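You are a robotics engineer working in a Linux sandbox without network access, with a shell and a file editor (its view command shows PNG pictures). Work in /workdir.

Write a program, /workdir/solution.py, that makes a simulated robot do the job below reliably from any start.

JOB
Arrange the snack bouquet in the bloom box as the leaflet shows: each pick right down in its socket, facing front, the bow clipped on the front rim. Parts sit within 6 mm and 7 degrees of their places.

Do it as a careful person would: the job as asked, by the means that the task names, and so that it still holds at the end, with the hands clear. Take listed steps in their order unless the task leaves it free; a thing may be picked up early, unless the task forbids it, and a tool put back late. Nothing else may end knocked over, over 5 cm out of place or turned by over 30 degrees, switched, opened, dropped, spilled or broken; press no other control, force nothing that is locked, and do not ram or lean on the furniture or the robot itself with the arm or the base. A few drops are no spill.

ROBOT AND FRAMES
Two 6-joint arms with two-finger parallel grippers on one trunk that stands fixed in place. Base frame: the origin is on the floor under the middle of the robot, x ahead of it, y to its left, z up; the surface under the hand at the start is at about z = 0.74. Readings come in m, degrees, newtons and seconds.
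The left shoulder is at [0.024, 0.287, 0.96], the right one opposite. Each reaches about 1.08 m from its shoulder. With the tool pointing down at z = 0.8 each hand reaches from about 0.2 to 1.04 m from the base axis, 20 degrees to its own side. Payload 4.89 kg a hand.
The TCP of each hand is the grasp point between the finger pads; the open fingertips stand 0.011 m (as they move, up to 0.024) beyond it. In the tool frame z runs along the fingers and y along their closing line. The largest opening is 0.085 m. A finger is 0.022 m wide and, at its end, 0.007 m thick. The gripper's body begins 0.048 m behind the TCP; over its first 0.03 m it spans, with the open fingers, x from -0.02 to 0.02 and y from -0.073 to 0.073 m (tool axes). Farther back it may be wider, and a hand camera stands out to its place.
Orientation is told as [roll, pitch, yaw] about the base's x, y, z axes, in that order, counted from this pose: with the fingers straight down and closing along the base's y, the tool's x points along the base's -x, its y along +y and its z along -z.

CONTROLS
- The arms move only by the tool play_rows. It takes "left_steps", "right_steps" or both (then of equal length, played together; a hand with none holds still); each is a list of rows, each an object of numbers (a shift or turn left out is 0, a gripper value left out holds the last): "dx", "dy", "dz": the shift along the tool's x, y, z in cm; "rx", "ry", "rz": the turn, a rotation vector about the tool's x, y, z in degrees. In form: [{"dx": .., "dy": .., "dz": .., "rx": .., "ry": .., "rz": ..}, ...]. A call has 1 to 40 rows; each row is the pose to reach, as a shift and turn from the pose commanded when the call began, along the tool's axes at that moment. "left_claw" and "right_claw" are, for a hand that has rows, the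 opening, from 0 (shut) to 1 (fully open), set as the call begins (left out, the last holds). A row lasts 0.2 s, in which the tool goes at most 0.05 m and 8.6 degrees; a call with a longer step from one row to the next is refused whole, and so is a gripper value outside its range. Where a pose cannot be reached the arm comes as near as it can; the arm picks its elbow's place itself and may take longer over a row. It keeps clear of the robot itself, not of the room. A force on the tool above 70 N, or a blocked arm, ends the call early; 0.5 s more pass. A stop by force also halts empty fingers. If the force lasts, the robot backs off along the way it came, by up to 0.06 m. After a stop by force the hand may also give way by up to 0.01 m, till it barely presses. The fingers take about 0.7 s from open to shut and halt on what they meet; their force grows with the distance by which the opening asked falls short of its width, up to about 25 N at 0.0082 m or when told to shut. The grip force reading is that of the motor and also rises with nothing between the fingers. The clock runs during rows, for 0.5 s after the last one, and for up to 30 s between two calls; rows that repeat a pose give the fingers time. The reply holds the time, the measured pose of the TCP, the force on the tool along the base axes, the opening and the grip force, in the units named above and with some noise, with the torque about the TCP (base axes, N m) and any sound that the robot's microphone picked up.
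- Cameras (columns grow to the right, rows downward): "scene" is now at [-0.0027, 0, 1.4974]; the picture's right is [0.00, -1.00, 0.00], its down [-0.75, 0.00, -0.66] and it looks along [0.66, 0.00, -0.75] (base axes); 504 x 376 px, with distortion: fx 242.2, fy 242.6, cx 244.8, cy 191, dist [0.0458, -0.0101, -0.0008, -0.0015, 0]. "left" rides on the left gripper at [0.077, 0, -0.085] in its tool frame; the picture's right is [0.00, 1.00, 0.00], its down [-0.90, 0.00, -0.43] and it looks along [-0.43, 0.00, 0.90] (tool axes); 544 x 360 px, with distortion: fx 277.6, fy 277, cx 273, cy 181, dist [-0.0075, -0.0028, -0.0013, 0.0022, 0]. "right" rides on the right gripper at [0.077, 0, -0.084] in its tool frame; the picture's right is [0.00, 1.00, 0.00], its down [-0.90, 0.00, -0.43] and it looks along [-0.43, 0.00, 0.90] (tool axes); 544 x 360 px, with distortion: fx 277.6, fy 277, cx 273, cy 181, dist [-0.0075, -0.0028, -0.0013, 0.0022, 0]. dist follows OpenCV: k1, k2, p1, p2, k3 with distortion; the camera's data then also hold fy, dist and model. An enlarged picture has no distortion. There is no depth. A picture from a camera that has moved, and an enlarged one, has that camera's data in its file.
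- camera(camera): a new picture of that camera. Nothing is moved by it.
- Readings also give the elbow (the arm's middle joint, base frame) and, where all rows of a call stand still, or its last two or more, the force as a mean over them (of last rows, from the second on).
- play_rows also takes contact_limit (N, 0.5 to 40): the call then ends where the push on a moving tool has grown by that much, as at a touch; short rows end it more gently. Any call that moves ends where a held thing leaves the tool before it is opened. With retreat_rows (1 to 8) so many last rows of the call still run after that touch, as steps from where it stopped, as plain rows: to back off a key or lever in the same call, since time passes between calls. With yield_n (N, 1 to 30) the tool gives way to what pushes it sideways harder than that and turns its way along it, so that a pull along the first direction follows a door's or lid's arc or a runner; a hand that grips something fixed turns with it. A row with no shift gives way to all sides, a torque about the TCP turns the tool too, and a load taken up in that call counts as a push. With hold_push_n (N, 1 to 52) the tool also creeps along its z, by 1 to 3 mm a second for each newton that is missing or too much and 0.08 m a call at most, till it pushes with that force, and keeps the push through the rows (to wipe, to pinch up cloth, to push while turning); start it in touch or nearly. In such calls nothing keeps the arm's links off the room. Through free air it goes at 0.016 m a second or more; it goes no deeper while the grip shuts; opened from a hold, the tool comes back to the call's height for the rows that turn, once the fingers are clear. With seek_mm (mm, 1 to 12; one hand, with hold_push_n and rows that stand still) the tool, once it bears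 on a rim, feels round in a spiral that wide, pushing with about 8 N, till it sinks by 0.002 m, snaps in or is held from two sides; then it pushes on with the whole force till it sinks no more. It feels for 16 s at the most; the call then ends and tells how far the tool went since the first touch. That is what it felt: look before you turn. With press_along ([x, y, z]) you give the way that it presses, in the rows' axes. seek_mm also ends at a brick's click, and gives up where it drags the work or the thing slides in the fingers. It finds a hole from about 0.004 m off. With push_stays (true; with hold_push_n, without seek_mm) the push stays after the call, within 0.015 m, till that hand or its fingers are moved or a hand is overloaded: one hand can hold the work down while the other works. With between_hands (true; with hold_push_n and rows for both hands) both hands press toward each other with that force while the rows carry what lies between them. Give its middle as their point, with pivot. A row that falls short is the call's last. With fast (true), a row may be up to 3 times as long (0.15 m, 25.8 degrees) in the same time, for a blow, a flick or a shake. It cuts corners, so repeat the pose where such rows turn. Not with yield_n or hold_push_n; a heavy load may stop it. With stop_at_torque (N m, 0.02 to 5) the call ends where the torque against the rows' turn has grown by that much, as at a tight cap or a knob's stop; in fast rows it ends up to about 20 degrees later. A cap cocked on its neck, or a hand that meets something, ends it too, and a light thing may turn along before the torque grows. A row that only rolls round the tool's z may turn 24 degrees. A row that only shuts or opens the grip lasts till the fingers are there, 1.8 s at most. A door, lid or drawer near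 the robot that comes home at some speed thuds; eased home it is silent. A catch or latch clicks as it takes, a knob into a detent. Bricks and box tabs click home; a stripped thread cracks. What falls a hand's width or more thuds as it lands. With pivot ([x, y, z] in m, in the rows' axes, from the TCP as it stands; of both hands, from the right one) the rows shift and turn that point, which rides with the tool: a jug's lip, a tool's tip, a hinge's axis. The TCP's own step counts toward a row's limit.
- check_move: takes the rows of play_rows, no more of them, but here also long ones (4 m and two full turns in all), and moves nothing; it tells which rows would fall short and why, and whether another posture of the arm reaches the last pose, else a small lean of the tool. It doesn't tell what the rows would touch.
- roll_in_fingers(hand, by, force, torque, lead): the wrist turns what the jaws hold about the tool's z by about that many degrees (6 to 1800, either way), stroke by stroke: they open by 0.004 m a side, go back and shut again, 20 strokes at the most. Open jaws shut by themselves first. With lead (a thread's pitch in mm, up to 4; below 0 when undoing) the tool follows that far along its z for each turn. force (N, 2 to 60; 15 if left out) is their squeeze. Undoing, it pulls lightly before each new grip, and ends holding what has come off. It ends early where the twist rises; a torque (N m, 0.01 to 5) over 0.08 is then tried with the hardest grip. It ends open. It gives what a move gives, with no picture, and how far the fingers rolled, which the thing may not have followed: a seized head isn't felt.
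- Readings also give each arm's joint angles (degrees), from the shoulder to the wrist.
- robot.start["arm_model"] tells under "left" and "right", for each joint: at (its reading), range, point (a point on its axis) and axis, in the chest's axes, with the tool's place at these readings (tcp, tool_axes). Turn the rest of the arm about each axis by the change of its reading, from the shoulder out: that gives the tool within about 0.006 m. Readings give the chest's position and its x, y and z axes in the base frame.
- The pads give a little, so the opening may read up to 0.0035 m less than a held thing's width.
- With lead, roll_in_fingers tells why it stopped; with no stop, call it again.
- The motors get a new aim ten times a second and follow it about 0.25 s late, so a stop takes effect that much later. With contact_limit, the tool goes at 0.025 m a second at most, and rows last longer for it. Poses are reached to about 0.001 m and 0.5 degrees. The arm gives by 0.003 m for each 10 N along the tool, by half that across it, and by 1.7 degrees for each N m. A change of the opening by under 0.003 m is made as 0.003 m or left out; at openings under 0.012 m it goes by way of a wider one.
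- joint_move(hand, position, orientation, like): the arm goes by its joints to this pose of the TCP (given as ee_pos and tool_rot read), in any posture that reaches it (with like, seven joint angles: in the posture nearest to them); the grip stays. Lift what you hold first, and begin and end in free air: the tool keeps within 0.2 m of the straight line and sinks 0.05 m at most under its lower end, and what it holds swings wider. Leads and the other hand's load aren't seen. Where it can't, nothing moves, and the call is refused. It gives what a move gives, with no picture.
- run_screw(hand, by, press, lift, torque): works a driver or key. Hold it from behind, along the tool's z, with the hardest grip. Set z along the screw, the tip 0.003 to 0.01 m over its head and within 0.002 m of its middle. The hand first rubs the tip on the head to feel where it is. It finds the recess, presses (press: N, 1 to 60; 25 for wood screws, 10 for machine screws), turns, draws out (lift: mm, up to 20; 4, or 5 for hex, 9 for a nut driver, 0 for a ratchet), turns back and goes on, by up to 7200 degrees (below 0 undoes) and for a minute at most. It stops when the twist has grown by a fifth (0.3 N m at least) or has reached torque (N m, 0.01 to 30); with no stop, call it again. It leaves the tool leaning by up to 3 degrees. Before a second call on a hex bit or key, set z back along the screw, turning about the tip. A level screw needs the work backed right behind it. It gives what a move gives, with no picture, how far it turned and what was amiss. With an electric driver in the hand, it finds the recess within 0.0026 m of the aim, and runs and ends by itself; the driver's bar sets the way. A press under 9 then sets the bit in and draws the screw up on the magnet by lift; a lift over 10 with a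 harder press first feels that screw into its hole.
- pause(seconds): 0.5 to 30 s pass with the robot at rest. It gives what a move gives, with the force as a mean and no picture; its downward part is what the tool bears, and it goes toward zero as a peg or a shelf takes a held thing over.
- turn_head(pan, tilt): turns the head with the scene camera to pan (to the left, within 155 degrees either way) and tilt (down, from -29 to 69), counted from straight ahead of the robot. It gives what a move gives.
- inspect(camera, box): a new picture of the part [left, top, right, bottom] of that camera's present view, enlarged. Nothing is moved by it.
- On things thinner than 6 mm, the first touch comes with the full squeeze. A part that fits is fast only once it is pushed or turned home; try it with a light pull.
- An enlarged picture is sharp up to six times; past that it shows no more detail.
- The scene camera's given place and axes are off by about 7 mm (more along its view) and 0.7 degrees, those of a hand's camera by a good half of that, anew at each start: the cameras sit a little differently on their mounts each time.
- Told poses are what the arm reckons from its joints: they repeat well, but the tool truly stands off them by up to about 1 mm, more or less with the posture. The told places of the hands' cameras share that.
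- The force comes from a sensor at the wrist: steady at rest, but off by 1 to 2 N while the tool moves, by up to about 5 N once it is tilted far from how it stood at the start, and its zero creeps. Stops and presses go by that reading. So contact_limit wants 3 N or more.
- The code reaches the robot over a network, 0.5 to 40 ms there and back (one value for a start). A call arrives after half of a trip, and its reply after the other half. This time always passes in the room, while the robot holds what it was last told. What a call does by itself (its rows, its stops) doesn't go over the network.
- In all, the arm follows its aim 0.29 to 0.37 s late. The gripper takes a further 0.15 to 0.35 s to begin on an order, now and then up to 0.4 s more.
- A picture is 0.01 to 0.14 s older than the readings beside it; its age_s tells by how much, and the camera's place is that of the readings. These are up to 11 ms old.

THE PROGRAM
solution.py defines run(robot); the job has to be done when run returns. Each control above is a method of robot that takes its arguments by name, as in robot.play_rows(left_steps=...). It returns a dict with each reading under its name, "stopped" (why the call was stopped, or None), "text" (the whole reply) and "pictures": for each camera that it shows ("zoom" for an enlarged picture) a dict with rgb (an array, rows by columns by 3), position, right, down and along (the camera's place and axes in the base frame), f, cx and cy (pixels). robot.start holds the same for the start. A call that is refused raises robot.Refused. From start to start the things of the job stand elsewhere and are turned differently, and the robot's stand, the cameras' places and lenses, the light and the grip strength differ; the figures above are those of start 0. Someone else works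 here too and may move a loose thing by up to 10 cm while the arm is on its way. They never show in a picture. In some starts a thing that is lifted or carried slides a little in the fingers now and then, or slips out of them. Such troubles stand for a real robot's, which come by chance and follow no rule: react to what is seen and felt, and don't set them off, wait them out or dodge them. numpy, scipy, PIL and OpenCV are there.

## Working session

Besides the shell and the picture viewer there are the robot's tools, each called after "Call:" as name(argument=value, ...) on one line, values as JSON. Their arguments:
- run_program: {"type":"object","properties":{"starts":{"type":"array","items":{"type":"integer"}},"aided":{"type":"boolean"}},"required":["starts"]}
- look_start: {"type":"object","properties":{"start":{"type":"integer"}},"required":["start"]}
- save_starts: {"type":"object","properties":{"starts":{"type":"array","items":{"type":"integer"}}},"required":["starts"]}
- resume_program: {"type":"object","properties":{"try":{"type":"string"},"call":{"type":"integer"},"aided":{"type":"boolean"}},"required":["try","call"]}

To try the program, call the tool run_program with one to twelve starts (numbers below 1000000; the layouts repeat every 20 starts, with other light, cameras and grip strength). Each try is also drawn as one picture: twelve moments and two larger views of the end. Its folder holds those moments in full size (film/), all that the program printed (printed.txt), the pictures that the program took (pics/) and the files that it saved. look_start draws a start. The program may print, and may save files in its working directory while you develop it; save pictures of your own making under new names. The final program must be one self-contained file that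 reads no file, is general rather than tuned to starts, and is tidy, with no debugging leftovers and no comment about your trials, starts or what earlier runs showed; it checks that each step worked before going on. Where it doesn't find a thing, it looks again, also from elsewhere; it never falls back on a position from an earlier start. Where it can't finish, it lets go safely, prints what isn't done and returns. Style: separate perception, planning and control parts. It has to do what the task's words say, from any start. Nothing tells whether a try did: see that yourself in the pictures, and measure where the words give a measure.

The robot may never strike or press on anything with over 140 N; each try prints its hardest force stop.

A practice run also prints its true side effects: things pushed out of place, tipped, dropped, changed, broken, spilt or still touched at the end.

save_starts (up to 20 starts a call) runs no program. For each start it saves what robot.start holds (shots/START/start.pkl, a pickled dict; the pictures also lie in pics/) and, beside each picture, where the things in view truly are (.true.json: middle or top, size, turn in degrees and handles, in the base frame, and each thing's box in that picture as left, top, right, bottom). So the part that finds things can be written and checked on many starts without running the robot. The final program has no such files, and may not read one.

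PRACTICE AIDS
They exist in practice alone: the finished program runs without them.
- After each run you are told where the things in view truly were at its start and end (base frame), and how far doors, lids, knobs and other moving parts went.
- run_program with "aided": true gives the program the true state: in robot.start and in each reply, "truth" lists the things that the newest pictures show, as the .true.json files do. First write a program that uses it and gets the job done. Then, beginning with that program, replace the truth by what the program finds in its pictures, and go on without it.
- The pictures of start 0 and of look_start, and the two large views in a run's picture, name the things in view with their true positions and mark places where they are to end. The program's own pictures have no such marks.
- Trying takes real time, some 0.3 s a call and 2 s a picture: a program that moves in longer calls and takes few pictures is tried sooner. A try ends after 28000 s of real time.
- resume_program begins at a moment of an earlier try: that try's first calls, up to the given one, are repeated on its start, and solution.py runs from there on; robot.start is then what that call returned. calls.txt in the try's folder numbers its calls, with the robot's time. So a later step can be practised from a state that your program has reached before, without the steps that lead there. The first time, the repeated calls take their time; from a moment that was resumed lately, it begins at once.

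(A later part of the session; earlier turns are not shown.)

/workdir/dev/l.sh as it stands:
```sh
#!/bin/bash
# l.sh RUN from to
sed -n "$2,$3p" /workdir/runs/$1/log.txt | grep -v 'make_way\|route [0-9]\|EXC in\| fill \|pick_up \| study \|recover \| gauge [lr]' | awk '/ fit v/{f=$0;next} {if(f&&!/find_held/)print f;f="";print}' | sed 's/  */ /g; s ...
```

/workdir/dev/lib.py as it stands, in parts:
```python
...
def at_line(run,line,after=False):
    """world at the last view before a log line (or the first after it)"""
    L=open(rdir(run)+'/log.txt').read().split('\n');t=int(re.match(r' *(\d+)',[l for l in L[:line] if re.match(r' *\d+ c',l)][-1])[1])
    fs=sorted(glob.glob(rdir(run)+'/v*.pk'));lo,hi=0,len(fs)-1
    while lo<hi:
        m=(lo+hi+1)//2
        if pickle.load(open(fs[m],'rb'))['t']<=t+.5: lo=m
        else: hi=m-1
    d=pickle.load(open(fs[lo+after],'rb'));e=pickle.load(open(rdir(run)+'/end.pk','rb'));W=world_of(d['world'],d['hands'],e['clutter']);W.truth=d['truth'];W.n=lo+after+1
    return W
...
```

```bash
cd /workdir && bash dev/l.sh 032_start95 245 500 130 | head -170; ls runs/032_start95 runs/032_start95/film
```

```text
 1064 find_held v107-109 wafer -> <[371. -69. 801.] -150> 
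 1064 gauge moved [-0.51 0.07 0.95] [ 0.14 0.07 -0.16] gap 10.7
 1073 DROP wafer <[480. 18. 900.] 176>
 1075 SOUND thud, thud, thud
Trouble: injected drop.
 1077 closed left 0.0 21.7 [1.2, 0.4, -0.6]
 1077 lose wafer
 1094 presence v110-112 wafer -> 0.114 
 1094 find_standing v110-112 wafer -> 
 1094 hunt wafer
 1112 find_loose v113-115 wafer -> (<[417. -45. 752.] -135> 0.393) 
 1133 find_loose v116-118 wafer -> (<[417. -46. 752.] -135> 0.574) 
 1133 fit v116-118 -> Fit([417.7 -46.05 752.53] -135.3 sh 0.87 n 266) 
 1154 find_loose v119-121 wafer -> (<[419. -48. 752.] -135> 0.568) 
 1154 fit v119-121 -> Fit([417.69 -46.03 752.44] -135.3 sh 0.87 n 267) 
 1154 plan_rescue wafer -> (left <[-1. 15. 32.] -107> 0.008 0.022) 
 1154 pinch wafer left
 1164 presence v122-122 wafer -> 1.000 
 1172 closed left 8.1 27.9 [0.6, 0.0, 0.4]
 1172 ease_out left
 1176 hand_over left wafer
 1203 find_held v123-125 wafer -> <[364. 96. 912.] 32> 
 1203 gauge moved [-0.26 1.81 1.5 ] [0.97 0.05 3.78] gap 7.5
 1219 closed right 10.4 27.8 [-0.5, 2.0, -2.7]
 1232 set_in right wafer
 1255 find_held v126-128 wafer -> <[405. -36. 798.] -30> 
 1255 gauge moved [-0.16 -1.47 -1.65] [-0.41 0.31 0.23] gap 10.4
 1273 fit v130-130 -> Fit([481.85 85.3 740. ] 162.9 sh 0.79 n 295) 
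 1280 force [-0.6 -0.2 -0.6]
 1288 force [0.6 0.5 1.1]
 1292 touch, left [-0.4 0.41 9.2 ] F [0.2, 0.0, 1.2] gap 0.0104
 1297 take left wafer
 1306 DROP fake move bloom box <[482. 85. 740.] 163> <[474. 126. 740.] 166>
 1310 fit v131-131 -> Fit([498.48 341.11 740. ] -87.9 sh 0.94 n 139) 
 1321 closed left 10.7 27.9 [0.7, -0.1, 0.2]
 1324 set_in left wafer
 1324 route None 0.15 0.9s [29.9 30. ]
 1324 route None 0.1 6.2s [29.9 30. ]
 1334 route None 0.1 5.8s [29.9 30. ]
 1368 find_held v132-134 wafer -> <[372. -0. 801.] -120> 
 1368 gauge moved [-0.99 0.06 0.91] [-0.05 0.22 0.28] gap 10.7
 1379 fit v135-135 -> Fit([473.99 126.05 740. ] 165.8 sh 0.00 n 370) 
Trouble: the bloom box is not where it was.
 1381 closed left 10.7 27.3 [1.4, -1.9, -0.7]
 1381 find_again bloom box
 1381 park left
 1383 park right
 1384 find_stand v136-136 bloom box -> (<[471. 97. 740.] 163> 0.203) 
 1399 find_stand v137-139 bloom box -> (<[480. 84. 740.] 163> 0.254) 
 1399 fit v137-139 -> Fit([482.23 85.54 740. ] 163.0 sh 0.86 n 975) 
 1399 set_in left wafer
 1399 route None 0.15 0.0s [ 30. -12.18]
 1399 route None 0.1 0.0s [ 30. -12.18]
 1418 find_held v140-142 wafer -> <[371. -35. 839.] -149> 
 1418 gauge moved [ 0.36 0.12 -0.5 ] [ 0.11 -0.06 0.47] gap 10.7
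 1432 fit v144-144 -> Fit([481.56 85.08 740. ] 163.0 sh 0.80 n 306) 
 1438 force [0.7 0. 0.4]
 1446 force [ 0.7 -0.1 3.2]
 1452 touch, left [2.05 0.2 4.64] F [1.0, -0.8, 3.0] gap 0.0107
 1457 take left coconut
 1464 fit v145-145 -> Fit([498.72 341.16 740. ] -88.0 sh 0.93 n 107) 
 1475 closed left 13.899999999999999 28.1 [0.6, -0.5, 0.4]
 1479 set_in left coconut
 1479 route None 0.15 0.9s [28.3 30. ]
 1500 find_held v146-148 coconut -> <[369. -69. 800.] -150> 
 1500 gauge moved [-0.58 -0.66 0.58] [-0.55 0.13 0.45] gap 13.899999999999999
 1515 fit v150-150 -> Fit([480.49 85.37 740. ] 162.7 sh 0.78 n 197) 
 1522 force [ 1.3 0. -0.5]
 1529 force [ 3.3 -0.4 2.3]
 1533 touch, left [ 1.14 -0. 9.36] F [1.8, -1.0, 0.8] gap 0.0139
 1539 take left coconut
 1546 fit v151-151 -> Fit([498.34 340.92 740. ] -87.9 sh 0.92 n 183) 
 1558 closed left 13.899999999999999 27.8 [0.4, 0.4, -0.1]
 1561 set_in left coconut
 1561 route None 0.15 1.0s [29.3 30. ]
 1561 route None 0.1 6.0s [29.3 30. ]
 1589 find_held v152-154 coconut -> <[369. 2. 800.] -150> 
 1589 gauge moved [-1.3 -1.45 -0.39] [-0.48 0.1 0.15] gap 13.899999999999999
 1607 fit v156-156 -> Fit([480.78 85.13 740. ] 162.9 sh 0.77 n 193) 
 1613 force [ 1.1 -0.6 1.3]
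 1621 force [-0.9 -0.6 4.9]
 1626 touch, left [-0.14 0.32 7.61] F [0.3, -0.8, 1.5] gap 0.0139
 1631 audit 
 1652 fit v157-160 -> Fit([479.72 85.51 740. ] 162.8 sh 0.85 n 724) 
 1652 presence v157-160 coconut -> 0.793 
 1652 presence v157-160 coconut -> 0.876 
 1652 presence v157-160 wafer -> 0.944 
 1652 presence v157-160 wafer -> 0.746 
 1652 take left money
 1656 fit v161-161 -> Fit([498.4 341.2 740. ] -88.0 sh 0.93 n 145) 
 1668 closed left 1.2 20.2 [1.3, 0.3, 1.0]
 1671 set_in left money
 1671 route None 0.15 0.8s [29.2 30. ]
 1671 route None 0.1 4.8s [29.2 30. ]
 1679 route None 0.1 5.3s [29.2 30. ]
 1679 route None 0.05 12.0s [29.2 30. ]
 1679 route None 0.0 12.6s [29.2 30. ]
Trouble: no free way for the left hand.
 1710 closed left 1.2 20.5 [1.5, -0.5, -0.8]
 1710 set_in left money
 1710 route None 0.15 1.1s [29.2 30. ]
 1710 route None 0.1 5.3s [29.2 30. ]
 1718 route None 0.1 5.1s [29.2 30. ]
 1718 route None 0.05 11.3s [29.2 30. ]
 1718 route None 0.0 13.1s [29.2 30. ]
Trouble: no free way for the left hand.
 1749 closed left 1.2 20.6 [1.6, -0.5, -1.0]
 1749 lay_down left money
 1768 lose money
 1773 take left money
 1784 fit v162-162 -> Fit([498.28 340.71 740. ] -87.9 sh 0.91 n 223) 
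 1796 closed left 1.2 20.1 [1.1, -0.6, 0.2]
 1799 set_in left money
 1799 route None 0.15 1.0s [29.4 30. ]
 1799 route None 0.1 7.2s [29.4 30. ]
 1809 route None 0.1 6.9s [29.4 30. ]
 1809 route None 0.05 14.4s [29.4 30. ]
 1809 route None 0.0 14.1s [29.4 30. ]
Trouble: no free way for the left hand.
 1840 closed left 1.2 20.7 [0.9, -0.5, 0.1]
 1840 set_in left money
 1840 route None 0.15 1.1s [29.3 30. ]
 1840 route None 0.1 6.8s [29.3 30. ]
 1850 route None 0.1 6.8s [29.3 30. ]
 1850 route None 0.05 14.3s [29.3 30. ]
 1850 route None 0.0 15.6s [29.3 30. ]
Trouble: no free way for the left hand.
 1882 closed left 1.2 20.1 [1.0, -0.4, 0.0]
 1882 lay_down left money
 1899 lose money
 1904 take left money
 1916 fit v163-163 -> Fit([498.43 341.17 740. ] -87.9 sh 0.87 n 172) 
 1928 closed left 1.2 19.7 [0.9, -0.9, 1.1]
 1932 set_in left money
 1932 route None 0.15 1.4s [29.7 30. ]
 1932 route None 0.1 8.2s [29.7 30. ]
 1943 route None 0.1 8.0s [29.7 30. ]
 1943 route None 0.05 15.5s [29.7 30. ]
 1943 route None 0.0 15.4s [29.7 30. ]
Trouble: no free way for the left hand.
 1975 closed left 1.2 20.3 [1.7, -0.7, 0.2]
 1975 set_in left money
 1975 route None 0.15 1.3s [29.6 30. ]
 1975 route None 0.1 7.5s [29.6 30. ]
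 1985 route None 0.1 8.0s [29.6 30. ]
 1985 route None 0.05 15.5s [29.6 30. ]
 2032 find_held v164-166 money -> <[372. -34. 802.] -150> 
 2032 gauge moved [-0.27 0.37 1.66] [0.03 0.17 0.07] gap 1.2
 2045 fit v168-168 -> Fit([479.59 85.29 740. ] 162.8 sh 0.79 n 194) 
 2052 force [1.2 0. 0.6]
 2059 force [0.4 0.6 1. ]
 2063 force [1.2 0.4 2. ]
 2066 force [ 0.6 0. -1.2]
 2070 touch, left [ 1.39 0.44 10.97] F [1.6, -0.1, 1.4] gap 0.0012
 2079 hunt money
runs/032_start95:
calls.txt
end.pk
film
film.png
log.txt
pics
printed.txt
solution.py
v001.pk
v002.pk
v003.pk
v004.pk
v005.pk
v006.pk
v007.pk
v008.pk
v009.pk
v010.pk
v011.pk
v012.pk
v013.pk
v014.pk
v015.pk
v016.pk
v017.pk
v018.pk
v019.pk
v020.pk
v021.pk
v022.pk
v023.pk
v024.pk
v025.pk
v026.pk
v027.pk
v028.pk
v029.pk
v030.pk
v031.pk
v032.pk
v033.pk
v034.pk
v035.pk
v036.pk
v037.pk
v038.pk
v039.pk
v040.pk
v041.pk
v042.pk
v043.pk
v044.pk
v045.pk
v046.pk
v047.pk
v048.pk
v049.pk
v050.pk
v051.pk
v052.pk
v053.pk
v054.pk
v055.pk
v056.pk
v057.pk
v058.pk
v059.pk
v060.pk
v061.pk
v062.pk
v063.pk
v064.pk
v065.pk
v066.pk
v067.pk
v068.pk
v069.pk
v070.pk
v071.pk
v072.pk
v073.pk
v074.pk
v075.pk
v076.pk
v077.pk
v078.pk
v079.pk
v080.pk
v081.pk
v082.pk
v083.pk
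v084.pk
v085.pk
v086.pk
v087.pk
v088.pk
v089.pk
v090.pk
v091.pk
v092.pk
v093.pk
v094.pk
v095.pk
v096.pk
v097.pk
v098.pk
v099.pk
v100.pk
v101.pk
v102.pk
v103.pk
v104.pk
v105.pk
v106.pk
v107.pk
v108.pk
v109.pk
v110.pk
v111.pk
v112.pk
v113.pk
v114.pk
v115.pk
v116.pk
v117.pk
v118.pk
v119.pk
v120.pk
v121.pk
v122.pk
v123.pk
v124.pk
v125.pk
v126.pk
v127.pk
v128.pk
v129.pk
v130.pk
v131.pk
v132.pk
v133.pk
v134.pk
v135.pk
v136.pk
v137.pk
v138.pk
v139.pk
v140.pk
v141.pk
v142.pk
v143.pk
v144.pk
v145.pk
v146.pk
v147.pk
v148.pk
v149.pk
v150.pk
v151.pk
v152.pk
v153.pk
v154.pk
v155.pk
v156.pk
v157.pk
v158.pk
v159.pk
v160.pk
v161.pk
v162.pk
v163.pk
v164.pk
v165.pk
v166.pk
v167.pk
v168.pk
v169.pk
v170.pk
v171.pk
v172.pk
v173.pk
v174.pk
v175.pk
v176.pk
v177.pk
v178.pk
v179.pk
v180.pk
v181.pk
v182.pk
v183.pk
v184.pk
v185.pk
v186.pk
v187.pk
v188.pk
v189.pk
v190.pk
v191.pk
v192.pk
v193.pk
v194.pk
v195.pk
v196.pk
v197.pk
v198.pk
v199.pk
v200.pk
v201.pk
v202.pk
v203.pk
v204.pk
v205.pk
v206.pk
v207.pk
v208.pk
v209.pk
v210.pk
v211.pk
v212.pk
v213.pk
v214.pk
v215.pk
v216.pk
v217.pk
v218.pk
v219.pk
v220.pk
v221.pk
v222.pk
v223.pk
v224.pk
v225.pk
v226.pk
v227.pk
v228.pk
v229.pk
v230.pk
v231.pk
v232.pk
v233.pk
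v234.pk
v235.pk
v236.pk
v237.pk
v238.pk
v239.pk
v240.pk
v241.pk
v242.pk
v243.pk
v244.pk
v245.pk
v246.pk
v247.pk
v248.pk
v249.pk
v250.pk
v251.pk
v252.pk
v253.pk
v254.pk
v255.pk
v256.pk
v257.pk
v258.pk
v259.pk
v260.pk
v261.pk
v262.pk
v263.pk
v264.pk
v265.pk
v266.pk
v267.pk
v268.pk
v269.pk
v270.pk
v271.pk
v272.pk
v273.pk
v274.pk
v275.pk
v276.pk
v277.pk
v278.pk
v279.pk
v280.pk
v281.pk
v282.pk
v283.pk
v284.pk
v285.pk
v286.pk
v287.pk
v288.pk
v289.pk
v290.pk
v291.pk
v292.pk
v293.pk
v294.pk
v295.pk
v296.pk
v297.pk
v298.pk
v299.pk
v300.pk
v301.pk
v302.pk
v303.pk
v304.pk
v305.pk
v306.pk
v307.pk
v308.pk
v309.pk
v310.pk
v311.pk
v312.pk
v313.pk
v314.pk
v315.pk
v316.pk
v317.pk
v318.pk
v319.pk
v320.pk
v321.pk
v322.pk
v323.pk
v324.pk
v325.pk
v326.pk
v327.pk
v328.pk
v329.pk
v330.pk
v331.pk
v332.pk
v333.pk
v334.pk
v335.pk
v336.pk
v337.pk
v338.pk
v339.pk
v340.pk
v341.pk
v342.pk
v343.pk
v344.pk
v345.pk
v346.pk
v347.pk
v348.pk
v349.pk
v350.pk
v351.pk
v352.pk
v353.pk
v354.pk
v355.pk
v356.pk
v357.pk

runs/032_start95/film:
00_0s.png
01_79s.png
02_190s.png
03_313s.png
04_607s.png
05_942s.png
06_1292s.png
07_1809s.png
08_2496s.png
09_2916s.png
10_3417s.png
11_3962s.png
```

```bash
cd /workdir && sed -n 1,300p src/40_planning*
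```

```text
# ======================================================================================
# Planning
# ======================================================================================

UP = np.array([0, 0, 1.0])
TABLETOP = block((0, 1500), 1500, (640, 740))
TRUNK = block((-250, 130), 330, (700, 1100)) + block((-120, 70), 110, (1100, 1600))
LIFT = 0.048  # how far off a grasp begins
BEFORE_PRESS = np.array([0, -0.018, 0.022])  # how far off the press on the bow begins, in the box's frame
MOST_SKEW = 11  # of the bow in the fingers
DETOUR = 50  # the cost of having to lay a part down on its way and grip it anew
LEVERS = np.radians([0.8, 0.8, 0.7, 0.5, 0.5, 0.15])  # about how far a degree of each joint moves things


class Trouble(Exception):
    """A step could not be done as planned."""


class NoWay(Trouble):
    """No plan was found, and trying again from the same state will not find one."""


class World:
    """All that is known of the table."""

    def __init__(self, hands):
        self.hands, self.box, self.racks, self.parts = hands, None, [], []
        self.clutter = block((450, 1500), 1500, (740, 1010))
        self.bare = []     # places on the table
        self.missing = []  # parts, at the places where they were last

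    def other(self, hand):
        return self.hands[hand is self.hands[0]]

    def stands(self):
        return [self.box] + self.racks if self.box else []

    def load(self, carrier):
        return [part for part in self.parts if part.carrier is carrier]

    def waiting(self, kind):
        return [part for part in self.parts if part.model is kind and not part.home]

    def open_sockets(self):
        """The empty sockets of the box and the racks, as (stand, pose on it)."""
        sockets = [(self.box, seat) for seat in SOCKETS]
        sockets += [(rack, seat) for rack, (_, seats) in zip(self.racks, RACKS) for kind, seat in seats if kind is not BOW]
        return [(stand, seat) for stand, seat in sockets if all(apart(seat, part.local)[0] > 0.017 for part in self.load(stand))]

    def cargo(self, carrier):
        """Solids of a carrier's load, in its own frame."""
        return join(part.model.solids.at(part.local) for part in self.load(carrier))

    def things(self, *without):
        """Solids of the things and arms, but for those named and what these carry."""
        things = [thing for thing in self.stands() + self.parts if thing.carrier not in without]
        return join(each.solids() for each in things + self.hands if each not in without)

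    def stands_at(self, part):
        """Those of the box and the racks that a part is in, or lies close to."""
        points = apply(part.pose, np.vstack([part.model.foot, part.model.head]))
        return [stand for stand in self.stands() if stand.solids().distance(points).min() < 0.015]

    def stray(self, hand, q):
        """How far each posture takes a hand's load from the middle of the work toward the table's edges."""
        far = np.zeros(len(q))
        for part in self.load(hand):
            places = [*self.bare, *(stand.pose[:3, 3] for stand in self.stands())]
            hull = cv2.convexHull(np.float32(places)[:, :2].copy())
            heads = apply(hand.arm.tool(q) @ part.local, part.model.head).mean(1)
            far += [max(-cv2.pointPolygonTest(hull, head[:2], True), 0) for head in heads]
        return far

    def mover(self, hand, gap, *without, load=Solids(), other=None):
        """A hand's arm among the things on the table and the solids of the other arm, which is at rest if none are given."""
        other = self.other(hand).solids(self.other(hand).home) if other is None else other
        fixed = self.things(*self.hands, *without) + other + self.clutter + TABLETOP + TRUNK
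        return Mover(hand.arm, gripper(gap) + load, fixed)

    def carrier(self, hand):
        """The mover for a hand with what it holds, once the other arm is at rest."""
        return self.mover(hand, hand.gap, load=self.cargo(hand))

    def as_it_is(self, hand):
        """The mover for a hand with what it holds, with the other arm where it is now."""
        other = self.other(hand)
        return self.mover(hand, hand.gap, load=self.cargo(hand), other=other.solids() + self.cargo(other).at(other.pose))


def travel(a, b):
    """About how far an arm moves between postures."""
    return np.linalg.norm((a - b) * LEVERS, axis=-1)


class Mover:
    """An arm with its tool among solids that stand still."""

    def __init__(self, arm, tool, fixed):
        self.arm, self.fixed = arm, fixed
        self.body = arm.links[1:] + tool
        self.frame = np.minimum(np.arange(1, len(self.body) + 1), 4)

    def room(self, q, limit):
        poses = self.arm.frames(q)[:, self.frame] @ self.body.poses
        return np.concatenate([gaps(part, self.body.halves, self.fixed, limit)
                               for part in np.array_split(poses, 1 + len(poses) // 40)])

    def strain(self, tools, least, ample=0.02):
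        """How awkward each series of tool poses is; inf if out of reach, or with less room than the least."""
        q = self.arm.joints(tools)
        fine = self.arm.allows(q).all(1)
        cost = np.full(len(tools), np.inf)
        if fine.any():
            q, tools = q[fine], tools[fine]
            room = self.room(q.reshape(-1, 6), ample).reshape(q.shape[:2]).min(1)
            awkward = 2 * (1 + tools[..., 2, 2]) + ramp(q[..., 2], 40, 14) ** 2 + ramp(np.abs(q[..., 5]), 150, 170) / 2
            cramped = 3 * (1 - room / ample) ** 2 + 5 * ramp(room, 0.0015, 0.0005) + 15 * ramp(room, 0.0005, -0.004)
            cost[fine] = np.where(room < np.broadcast_to(least, len(fine))[fine], np.inf, cramped + awkward.max(1))
        return cost

    def stopovers(self, start, goal, count):
        """Postures to try between two tool poses: next to either of them, and anywhere between."""
        tools = []
        for T in (start, goal):
            ways = np.vstack([np.zeros(3), T[:3, 0], -T[:3, 0], T[:3, 1], -T[:3, 1], (-1, 0, 0)]) * (1, 1, 0)
            tools += [pose(way * far + UP * high) @ T for way in ways for far in (0.05, 0.12) for high in (0.02, 0.1, 0.2)]
            tools += [T @ shift(z=-back) for back in (0.04, 0.1)] + [pose(UP * 0.28) @ T]
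        q = self.arm.joints(np.array([start, goal]))
        blends = self.arm.tool(q[0] + RANDOM.uniform(-0.1, 1.1, (count, 6)) * (q[1] - q[0]))
        blends[:, :3, 3] += RANDOM.uniform((-0.2, -0.15, -0.03), (0.04, 0.15, 0.28), (count, 3))
        shaken = np.array([start, goal]) @ twist(RANDOM.normal(size=(count // 2, 2, 6)) * spread_of(0.025, 6) - np.eye(6)[2] * 0.05)
        q = self.arm.joints(np.concatenate([tools, blends, *shaken]))
        return q[self.arm.allows(q)]

    def route(self, start, goal, slope, count, trail, toll):
        """Postures from one tool pose to another. The room asked for grows with the distance from both."""
        ends = np.array([start, goal])
        nodes = self.arm.joints(ends)
        if not np.isfinite(nodes).all():
            return None
        spare = self.room(nodes, 0.03)
        if spare[1] < -0.004:
            return None

        def clear(q):
            far = np.linalg.norm(self.arm.tool(q)[:, None, :3, 3] - ends[:, :3, 3], axis=2)
            return self.room(q, 0.03) > np.minimum(spare + slope * far, 0.012 + 0.12 * slope).min(1) - 0.002

        def passable(a, b):
            count = int(travel(a, b) / 0.008) + 2
            return all(clear(np.linspace(a, b, n)).all() for n in (8, count))

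        if passable(*nodes):
            return nodes
        more = np.unique(np.vstack([self.stopovers(start, goal, count), *trail]), axis=0)
        nodes = np.vstack([nodes, more[clear(more)]])
        cost, proven = travel(nodes[:, None], nodes) ** 1.2 + 0.06 + toll(nodes), set()
        for _ in range(4 * count):
            length, before = dijkstra(cost, indices=1, return_predecessors=True)
            if np.isinf(length[0]):
                break
            path = [0]
            while path[-1] != 1:
                path.append(before[path[-1]])
            for a, b in zip(path, path[1:]):
                if (a, b) not in proven and not passable(nodes[a], nodes[b]):
                    cost[a, b] = cost[b, a] = np.inf
                    break
                proven.add((a, b))
            else:
                return nodes[path]
        return None


def plan_route(world, hand, tool, efforts):
    """Postures that take the hand to a pose with as much room as can be had, or None."""
    mover = world.as_it_is(hand)
    routes = (mover.route(hand.pose, tool, slope, count, hand.trail[-12:], lambda q: 4 * world.stray(hand, q))
              for slope, count in efforts)
    return next((route for route in routes if route is not None), None)


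def plan_exit(world, hand, liked):
    """The end of the straight way on which a hand and its load get into the open most freely, by choice the liked one."""
    ways = (turn("z", np.arange(0, 360, 30))[:, None] @ turn("y", np.array([20, 40, 60, 80])))[..., :3, 2].reshape(-1, 3)
    ways = np.vstack([liked, UP, ways, *(np.outer((-1, 1), part.pose[:3, 2]) for part in world.load(hand))])
    lengths = np.arange(1, 21) * LIFT / 8
    tools = placed((ways[:, None] * lengths[:, None]).reshape(-1, 3), hand.pose[None])
    q = hand.arm.joints(tools)
    room = np.where(hand.arm.allows(q), world.as_it_is(hand).room(np.nan_to_num(q), 0.012), -1).reshape(len(ways), -1)
    cost = (np.cumsum((np.maximum(0.002 - room, 0) / 0.004) ** 2, 1) + 6 * ramp(room, 0.012, 0) + 15 * lengths
            - (ways @ liked)[:, None] + np.where(lengths < LIFT - MM, np.inf, 0))
    return tools[cost.argmin()]


def way_out(kind, place):
    """The direction in which a part is taken up from a place."""
    return UP if kind is BOW else place[:3, 2]


def backed_off(tools, up, distance):
    """Tool poses drawn back from a part: as nearly along up as the pads can slide."""
    closing = tools[..., :3, 1]
    away = tools.copy()
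    away[..., :3, 3] += distance * unit(up - (closing @ up)[..., None] * closing)
    return away


def sights(target, headings, tilts, distances):
    """Tool poses whose camera has the target in the part of its picture that the fingers leave free."""
    aim = np.radians(17)
    aims = CAMERA[:3, 3] + np.outer(distances, (-np.sin(aim), 0, np.cos(aim)))
    turns = turn("z", headings)[:, None] @ turn("y", np.degrees(aim) - np.array(tilts)) @ DOWN
    return (pose(target) @ turns[:, :, None] @ placed(-aims)).reshape(-1, 4, 4)


def outlooks(mover, points, screen, tilts, distances):
    """Tool poses from which the camera sees the points past the screen, the camera's places, and what each costs."""
    tools = sights(points.mean(0), np.arange(0, 360, 15), tilts, distances)
    cost = mover.strain(tools[:, None], 0.02, 0.04) / 2
    eyes = (tools @ CAMERA)[:, :3, 3]
    for k in np.flatnonzero(np.isfinite(cost)):
        hidden = screen.hide(eyes[k], points).mean()
        cost[k] += 6 * hidden if hidden < 0.8 else np.inf
    fine = np.isfinite(cost)
    return tools[fine], eyes[fine], cost[fine]


def viewpoints(mover, points, screen, count, tilts, distances):
    """Tool poses for seeing the points from different sides, as near the first tilt as can be."""
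    tools, eyes, cost = outlooks(mover, points, screen, tilts, distances)
    cost += np.abs(np.degrees(np.arccos(unit(eyes - points.mean(0))[:, 2])) - tilts[0]) / 25
    bearings, chosen = unit((eyes - points.mean(0))[:, :2]), []
    while len(chosen) < count and np.isfinite(cost).any():
        k = cost.argmin()
        chosen.append(tools[k])
        alike = bearings @ bearings[k]
        cost += np.where(alike > 0.9, np.inf, 1.5 * alike)
    return sorted(chosen, key=lambda T: mover.arm.joints(T)[5])


def above(world, hand, tool, stand):
    """The tool pose raised until the hand and its load are over a stand and its load, and the camera sees the stand.

    The bow goes on in front of the picks, and need not be lifted over them.
    """
    body, load = gripper(hand.gap) + world.cargo(hand), world.cargo(stand).at(stand.pose)
    under = stand.solids() if any(part.model is BOW for part in world.load(hand)) else stand.solids() + load
    rise = max(under.corners()[:, 2].max() + 0.02 - body.at(tool).corners()[:, 2].min(), 0)
    steps = spots(np.arange(-120, 121, 40), np.arange(-120, 121, 40), np.linspace(0, rise / MM, 6))
    tools, points = placed(steps, tool[None]), apply(stand.pose, stand.model.pattern[0][2])
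    cost = (world.carrier(hand).strain(tools[:, None], 0.005) + 20 * (rise - steps[:, 2]) + 8 * np.linalg.norm(steps[:, :2], axis=1)
            + 20 * world.stray(hand, np.nan_to_num(hand.arm.joints(tools))))
    best = np.inf, tool
    for k in np.argsort(cost):
        if cost[k] < best[0]:
            camera = tools[k] @ CAMERA
            local = apply(inv(camera), points)
            seen = (np.abs(local[:, :2]) < local[:, 2:] * (0.9, 0.6)).all(1) & ~(body.at(tools[k]) + load).hide(camera[:3, 3], points)
            best = min(best, (cost[k] + 8 * ramp(seen.mean(), 0.4, 0), tools[k]), key=lambda option: option[0])
    return best[1]


def top_grips(kind):
    """Tool poses in a part's frame that take it from above, and how little each is liked."""
    if kind is BOW:  # across its loops, with the fingers in front of the box's wall; a skew grip won't push it on
        options = [(turn("y", roll) @ turn("x", lean) @ shift(y=-0.011) @ turn("z", 90),
                    ((lean - 25) / 30) ** 2 + abs(roll) / 4 + 9 * (abs(roll) > MOST_SKEW))
                   for lean in range(0, 57, 7) for roll in range(-18, 19, 6)]
    else:
        options = [(turn("y", lean) @ shift(z=-0.0125), (lean / 36) ** 2) for lean in range(-42, 43, 7)]
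    grips = [pose(kind.hold) @ T @ turn("z", side) @ DOWN @ shift(z=-fingertip(kind.thickness))
             for T, _ in options for side in (0, 180)]
    return np.array(grips), np.repeat([cost for _, cost in options], 2)


def strain_at(world, hand, part, place, grips):
    """The strain of taking the part up from a place, or of setting it there, with each grip."""
    mover = world.mover(hand, part.model.opening, part, load=jaws(part.model.opening))
    tools = np.stack([backed_off(place @ grips, way_out(part.model, place), d) for d in np.linspace(0, LIFT, 5)], 1)
    return mover.strain(tools, -0.003, 0.012)


def box_grips(world, hand, part, seat):
    """The grips from above, and the cost of setting the part in its seat with each."""
    grips, dislike = top_grips(part.model)
    return grips, dislike + strain_at(world, hand, part, world.box.pose @ seat, grips)


def plan_fetch(world, part, seat):
    """The cost, the hand and the grip from above that take a part from where it is to its seat in the box."""
    grips, _ = top_grips(part.model)
    setting = np.array([box_grips(world, hand, part, seat)[1] for hand in world.hands])
    costs = (np.minimum(setting, setting.min() + DETOUR) + part.misses * RANDOM.random(len(grips))
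             + [strain_at(world, hand, part, part.pose, grips) + 2 * np.linalg.norm((hand.arm.base - part.pose)[:2, 3])
                for hand in world.hands])
    side, k = np.unravel_index(costs.argmin(), costs.shape)
    return costs.min(), world.hands[side], grips[k]
```

```bash
cd /workdir && cat dev/lib.py | head -120; grep -c 'route None' runs/031*/log.txt runs/032*/log.txt runs/028*/log.txt | sed 's/runs\///; s/\/log.txt//' | tr '\n' ' '
```

```text
import glob,pickle,time,sys
_src=''.join(open(f).read() for f in sorted(glob.glob('/workdir/src/*.py')))
open('/tmp/_all.py','w').write(_src)
exec(compile(_src,'/tmp/_all.py','exec'))
np.set_printoptions(precision=2,suppress=True,linewidth=170)
def rpy(p,r): return pose(p,Rotation.from_euler('xyz',r,degrees=True).as_matrix())@DOWN
def ld(f,cam=None,known=None):
    p=pickle.load(open(f,'rb'));k=Solids() if known is None else known
    if 'ee' in p:k=k+gripper(p['gap']).grown(.001).at(rpy(p['ee'],p['rot']))
    v=View(p,cam or Camera(),k);v.raw=p;return v
def draw(v,solids,T=np.eye(4),im=None,sc=2,col=(255,255,0),step=1.5*MM):
    if im is None:im=cv2.resize(np.clip(v.image*180,0,255).astype(np.uint8)[:,:,::-1],None,fx=sc,fy=sc,interpolation=cv2.INTER_CUBIC)
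    s=solids.at(T);s=Solids(s.poses,s.halves,np.where(s.colours=='','x',s.colours))
    P,_,_=outline(s,edge_points(s,step),Solids(),v.pose[:3,3]);P=P[apply(inv(v.pose),P)[:,2]>.01]
    for u in (v.project(P)+.5)*sc-.5:cv2.circle(im,(int(round(u[0])),int(round(u[1]))),0 if sc<2 else 1,col,-1)
    return im
def mont(ims,cols,out='/workdir/v.png',sc=1,rot=True):
    ims=[i[::-1,::-1] if rot else i for i in ims]
    h=max(i.shape[0] for i in ims);w=max(i.shape[1] for i in ims)
    ims=[cv2.copyMakeBorder(np.ascontiguousarray(i),0,h-i.shape[0],0,w-i.shape[1],0) for i in ims]
    while len(ims)%cols: ims.append(np.zeros_like(ims[0]))
    m=np.vstack([np.hstack(ims[i:i+cols]) for i in range(0,len(ims),cols)])
    if sc!=1:m=cv2.resize(m,None,fx=sc,fy=sc,interpolation=cv2.INTER_CUBIC if sc>1 else cv2.INTER_AREA)
    cv2.imwrite(out,m)
def yaw(T): return np.degrees(np.arctan2(T[1,0],T[0,0]))
def tbox(truth):
    t=[t for t in truth if t['name']=='bloom box'][0];return shift(*t['centre'][:2],TABLE)@turn('z',t['yaw'])
def track(truth,i):
    if i==0:t=[t for t in truth if t['name']=='greeting pick'][0];return shift(*t['centre'][:2],TABLE)@turn('z',t['yaw'])@shift(-.048,-.03)
    w=[t for t in truth if t['name']=='wafer pick'];return shift(*np.mean([t['centre'][:2] for t in w],0),TABLE)@turn('z',w[0]['yaw'])@shift(0,.039)
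_CAMS={}
def lv(run,n,cam=None):
    """view n of a run folder"""
    d=pickle.load(open(f'{rdir(run)}/v{n:03d}.pk','rb'));p=dict(d['pic']);p['rgb']=cv2.imdecode(np.frombuffer(p['png'],np.uint8),1)
    c=cam or Camera()
    if cam is None: c.mount=d['mount']
    c.casts=list(d['casts'][:-1]);v=View(p,c,Solids(*d['known']),d['slack']);v.raw=d;v.id=n;return v
def rdir(run): return run if '/' in str(run) else sorted(glob.glob(f'/workdir/runs/{run}*'))[0]
def groups(views,pattern,T,blur): return [(n,w,round(float(likeness(views,[(n,w,p)],T[None],blur)[0]),2)) for n,w,p in pattern]
KINDS={k.name:k for k in (PINK_DAISY,WHITE_DAISY,OWL,GREETING,COCONUT,WAFER,MONEY,BOW,BOX,RACKS[0][0],RACKS[1][0])}
class H:
    def __init__(s,side,p=None,gap=.085):
        s.side=side;s.arm=Arm(side);s.gap=gap;s.trail=[];s.home=shift(.4,.62*s.arm.sign,1.12)@DOWN;s.pose=s.home if p is None else p
    solids=Hand.solids
def world_of(w,hands=None,clutter=None):
    W=World([H(k,*(hands[k] if hands else ())) for k in ('left','right')]);by={h.side:h for h in W.hands};by[None]=None
    for n,T,c,*fl in w['things']:
        t=Thing(KINDS[n],T,by[c]);t.home,t.pinched=fl or (c=='bloom box',c in('left','right') and n!='bow' and abs(T[1,0])>.7)
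        if t.home: t.local=min((s for st in LEAFLET for k,s in st),key=lambda s:apart(s,T)[0])
        if n=='bloom box':W.box=by[n]=t
        elif 'rack' in n:W.racks.append(t);by[n]=t
        else:W.parts.append(t)
    W.bare=w['bare'];W.missing=[Thing(KINDS[n],pose(p)) for n,p in w['missing']]
    W.clutter=Solids() if clutter is None else Solids(*clutter,['']*len(clutter[1]))
    return W
def endw(run):
    e=pickle.load(open(rdir(run)+'/end.pk','rb'));return world_of(e['world'],None,e['clutter'])
def resid(v,solids,T,im=None,sc=2,reach=3,step=3*MM):
    """draws matched edge points: green <1px, yellow else, red none; returns im, list"""
    if im is None:im=cv2.resize(np.clip(v.image*180,0,255).astype(np.uint8)[:,:,::-1],None,fx=sc,fy=sc,interpolation=cv2.INTER_CUBIC)
    cam=inv(T)@v.pose;P,A,C=outline(solids,edge_points(solids,step),v.known.at(inv(T)),cam[:3,3]);L=apply(inv(cam),P);u=v.pixels(L)
    k=((u>6)&(u<np.array(v.hue.shape[::-1])-7)).all(1);P,A,C,L,u=P[k],A[k],C[k],L[k],u[k]
    if not len(P): return im,(P,C,np.zeros(0))
    n,o=match_edges(v,L,A@cam[:3,:3],C,reach)
    for p,oo in zip((u+.5)*sc-.5,o):cv2.circle(im,(int(round(p[0])),int(round(p[1]))),1,(0,0,255) if np.isnan(oo) else (0,255,0) if abs(oo)<1 else (0,255,255) if oo>0 else (255,100,0),-1)
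    return im,(P,C,o*L[:,2]/v.f*1000)
def crop(im,v,P,sc=2,m=10):
    u=v.project(P)*sc;a=np.clip(u.min(0)-m,0,None).astype(int);b=(u.max(0)+m).astype(int);return im[a[1]:b[1],a[0]:b[0]]
import re
def at_line(run,line,after=False):
    """world at the last view before a log line (or the first after it)"""
    L=open(rdir(run)+'/log.txt').read().split('\n');t=int(re.match(r' *(\d+)',[l for l in L[:line] if re.match(r' *\d+ c',l)][-1])[1])
    fs=sorted(glob.glob(rdir(run)+'/v*.pk'));lo,hi=0,len(fs)-1
    while lo<hi:
        m=(lo+hi+1)//2
        if pickle.load(open(fs[m],'rb'))['t']<=t+.5: lo=m
        else: hi=m-1
    d=pickle.load(open(fs[lo+after],'rb'));e=pickle.load(open(rdir(run)+'/end.pk','rb'));W=world_of(d['world'],d['hands'],e['clutter']);W.truth=d['truth'];W.n=lo+after+1
    return W
def blockers(W,hand,tool,gap,*without,load=Solids(),lim=.003):
    q=hand.arm.joints(tool[None])
    if not hand.arm.allows(q)[0]: return 'reach %s'%q[0].round()
    items=[(t.model.name+('@'+(t.carrier.model.name[:5] if isinstance(t.carrier,Thing) else 'hand') if t.carrier else ''),t.solids()) for t in [W.box]+W.racks+W.parts if t not in without and t.carrier not in without]+[('clutter',W.clutter),('table',TABLETOP),('trunk',TRUNK)]
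    r=[(n,Mover(hand.arm,gripper(gap)+load,s).room(q,.02)[0]) for n,s in items if len(s)]
    return ' '.join('%s:%.0f'%(n,x*1000) for n,x in r if x<lim)
def tru(v,name):
    return [(np.array(t['centre'])*1000).round().tolist()+[t['yaw'],t.get('tilt')] for t in v.raw['truth'] or [] if name in t['name']]
def nviews(r): return len(glob.glob(rdir(r)+'/v*.pk'))
def at_view(r,n):
    v=lv(r,n);e=pickle.load(open(rdir(r)+'/end.pk','rb'));return v,world_of(v.raw['world'],v.raw['hands'],e['clutter'])
def im(r,n): return np.clip(lv(r,n).image*180,0,255).astype(np.uint8)[:,:,::-1]
def history(r,name,a=1,b=None,tol=2):
    """prints each new true pose of the named things"""
    seen=[]
    for n in range(a,(b or nviews(r))+1):
        d=pickle.load(open(f'{rdir(r)}/v{n:03d}.pk','rb'))
        for t in d['truth'] or []:
            x=np.array([*np.array(t['centre'])*1000,t['yaw'],t.get('tilt') or 0]) if name in t['name'] else None
            if x is not None and not any(abs(x-y).max()<=tol for y in seen): seen.append(x);print('v%d t%d %s'%(n,d['t'],t['name'][:8]),x.round().astype(int).tolist())
031_start78:1 031_start79:2 031_start80:1 031_start81:3 031_start82:0 031_start83:3 031_start84:2 031_start85:0 031_start86:3 031_start87:4 031_start98:10 031_start99:3 032_start88:9 032_start89:39 032_start90:25 032_start91:28 032_start92:41 032_start93:28 032_start94:132 032_start95:50 032_start96:115 032_start97:11 028_start60:1 028_start61:2 028_start62:3 028_start63:2 028_start64:7 028_start65:0 028_start66:3 028_start67:3 028_start68:0 028_start69:6 028_start70:5 028_start71:0 
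```

```bash
cd /workdir && ls dev; diff -r dev/src_run031 src; cat dev/t_direct.py | head -40; grep -n 'route' dev/hooks.py
```

```text
_res.py
ba.npy
ba.py
base.py
chroma.py
cls.py
collect.py
ed.py
exp_bow.py
exp_probe.py
fitbox.py
gauges.pk
gauges.py
geo.py
geofit.py
go_fill.py
hooks.py
inject.py
kin.py
l.sh
lib.py
main_bow.py
main_check.py
main_loose.py
main_moved.py
main_over.py
main_stress.py
main_survey.py
main_try.py
mkres.py
names.py
rectp.py
sl.sh
src_run020
src_run025
src_run026
src_run028
src_run029
src_run031
src_run032
static.py
t_bow.py
t_bowres.py
t_carry.py
t_clip.py
t_direct.py
t_drops.py
t_feas.py
t_held.py
t_loose.py
t_moved.py
t_pinched.py
t_pinched.sh
t_plan.py
t_pres.py
t_press.py
t_scene.py
t_study.py
tr.sh
v.py
v_held.py
diff -r dev/src_run031/20_models.py src/20_models.py
44a45
>     give: float        # the share of its width that it keeps in a grip
55c56
< def make_pick(name, colour, body, front, marks, bare, stick, hold, thickness, opening):
---
> def make_pick(name, colour, body, front, marks, bare, stick, hold, thickness, opening, give=1.0):
64,65c65,66
<                 np.array([0, *hold]) * MM, thickness * MM, opening * MM, (shift(z=0.05), shift(z=0.037), shift(z=0.014)),
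<                 colour, bare * MM)
---
>                 np.array([0, *hold]) * MM, thickness * MM, opening * MM, give,
>                 (shift(z=0.05), shift(z=0.037), shift(z=0.014)), colour, bare * MM)
71c72
<     return make_pick(name, "stem", disc(21, (-14.5, -1.5), 70, ""), petals, marks, 49, 73, (-4, 73), 7, 30)
---
>     return make_pick(name, "stem", disc(21, (-14.5, -1.5), 70, ""), petals, marks, 49, 73, (-4, 73), 7, 30, 0.5)
107c108
<                 np.array([0, -5.5, -19]) * MM, 55 * MM, 72 * MM,
---
>                 np.array([0, -5.5, -19]) * MM, 55 * MM, 72 * MM, 1.0,
diff -r dev/src_run031/30_perception.py src/30_perception.py
332,335c332,335
<     pads, guesses = tool @ shift(z=fingertip(gap) - 0.012), part.pose[None]
<     if part.pinched:  # the pads set its stick square, one way round or another
<         closing = tool[:3, 1] @ part.pose[:3, :3]
<         guesses = part.pose @ turn("z", np.degrees(np.arctan2(closing[1], closing[0])) + np.arange(0, 360, 90))
---
>     kind, pads = part.model, tool @ shift(z=fingertip(gap) - 0.012)
>     guesses = squared(part, pads, gap) if part.pinched else part.pose[None]
>     solids, pattern = squeezed(kind, tool[:3, 1] @ guesses[0, :3, :3], gap)
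>     pattern = pattern if part.pinched or kind is BOW else pattern[:3]
338d337
<     pattern = part.model.pattern if part.pinched or part.model is BOW else part.model.pattern[:3]
342c341
<         fits = [fit(views, squeezed(part.model, gap), start, spread_of(0.003, (4, 4, 1)), reach, step=MM) for start in starts]
---
>         fits = [fit(views, solids, start, spread_of(0.003, (4, 4, 1)), reach, step=MM) for start in starts]
353,359c352,366
< def squeezed(kind, gap):
<     """A part's solids in the grip: a daisy is pressed flat."""
<     solids = kind.solids.at(np.eye(4)).grown(0)
<     if kind in (PINK_DAISY, WHITE_DAISY) and abs(gap - kind.thickness) < 0.003:
<         solids.poses[:, 1, 3] *= 0.5
<         solids.halves[:, 1] *= 0.5
<     return solids
---
> def squared(pick, pads, gap):
>     """The poses that a pinched pick may have turned to: the pads set it square, and on the stick their gap tells which way."""
>     local = inv(pick.pose) @ pads
>     by_faces = gap < 0.0057 * pick.model.give if local[2, 3] < pick.model.bare else abs(local[1, 1]) > 0.7
>     turns = turn("z", np.degrees(np.arctan2(local[1, 1], local[0, 1])) + 90 * by_faces + np.array([0, 180]))
>     return pick.pose @ turns[turns[:, 0, 0] > -0.5]
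> 
> 
> def squeezed(kind, closing, gap):
>     """A part's solids and pattern in a grip that closes along one of its axes."""
>     scale = np.where((np.abs(closing) == np.abs(closing).max()) & (0.003 < gap < 0.01), kind.give, 1)
>     poses = kind.solids.poses.copy()
>     poses[:, :3, 3] *= scale
>     return (Solids(poses, kind.solids.halves * scale, kind.solids.colours),
>             [(colours, wanted, points * scale) for colours, wanted, points in kind.pattern])
diff -r dev/src_run031/40_planning.py src/40_planning.py
133c133,134
<         q = self.arm.joints(np.concatenate([tools, blends]))
---
>         shaken = np.array([start, goal]) @ twist(RANDOM.normal(size=(count // 2, 2, 6)) * spread_of(0.025, 6) - np.eye(6)[2] * 0.05)
>         q = self.arm.joints(np.concatenate([tools, blends, *shaken]))
diff -r dev/src_run031/50_control.py src/50_control.py
100,101c100,101
<     def force(self):
<         reply = self.robot.pause(seconds=1.5)
---
>     def pause(self, seconds):
>         reply = self.robot.pause(seconds=seconds)
103c103,106
<         return np.array(reply[f"{self.side}_contact_force"])
---
>         return reply
> 
>     def force(self):
>         return np.array(self.pause(1.5)[f"{self.side}_contact_force"])
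418a422
>         hand.pause(0.5)
exec(open('/workdir/dev/lib.py').read())
import collections
R=collections.defaultdict(list)
def path(W,h,part,goals):
    P=[];p0=h.pose
    for g in goals:
        r=plan_route(W,h,g,[(0.15,120),(0.1,300),(0.05,400)])
        if r is None: h.pose=p0;return None
        q=np.vstack([np.linspace(a,b,15) for a,b in zip(r,r[1:])]);P.append((h.arm.tool(q)@part.local)[:,:3,3]);h.pose=g
    h.pose=p0;P=np.vstack(P);d=np.linalg.norm(np.diff(P,axis=0),axis=1);B=apply(inv(W.box.pose),P[1:])
    return d.sum(),P[:,2].max()-TABLE,d[(abs(B[:,:2])<(.11,.07)).all(1)].sum()
for r in sorted(glob.glob('/workdir/runs/'+sys.argv[1])):
    L=open(r+'/log.txt').read()
    for m in re.finditer(r'find_held v\d+-(\d+) ([a-z ]+) -> <.*\n.*gauge moved.*\n(?:.*route.*\n)*.*fit v.*\n(?:.*route.*\n)*.*fit v(\d+)-',L):
        n=int(m[1]);v,W=at_view(r,n);v2,W2=at_view(r,int(m[3]))
        h=[h for h in W.hands if W.load(h)][0];part=W.load(h)[0];h2=W2.hands[W.hands.index(h)];part.local=W2.load(h2)[0].local;o=W.other(h);o.pose=o.home
        cam=h.pose@CAMERA;T=W.box.pose;sol=BOX.solids+W.cargo(W.box).grown(.002).blank()
        known=W.things(W.box,*W.hands)+h.solids()+W.cargo(h).at(h.pose).grown(.003)
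        c=inv(T)@cam;pts,_,_=outline(sol,edge_points(sol,3*MM),known.at(inv(T)),c[:3,3]);l=apply(inv(c),pts);vis=(abs(l[:,:2])<l[:,2:]*(.95,.62)).all(1).sum()
        a=path(W,h,part,[above(W,h,h2.pose,W.box),h2.pose]);b=path(W,h,part,[h2.pose])
        if a and b:R[m[2]].append([vis>=60,*a,*b])
        else: print(r,n,m[2],a,b)
for k,x in R.items(): print('%-12s'%k,len(x),np.mean(x,0))
70:_route = Mover.route
72:    t = time.process_time(); r = _route(s, a, b, slope, *more); t = time.process_time() - t
73:    if r is None or t > 2 or len(r) > 4: _p('route', None if r is None else len(r), slope, '%.1fs' % t, s.room(np.nan_to_num(s.arm.joints(np.array([a, b]))), .03) * 1000)
75:Mover.route = _r
```

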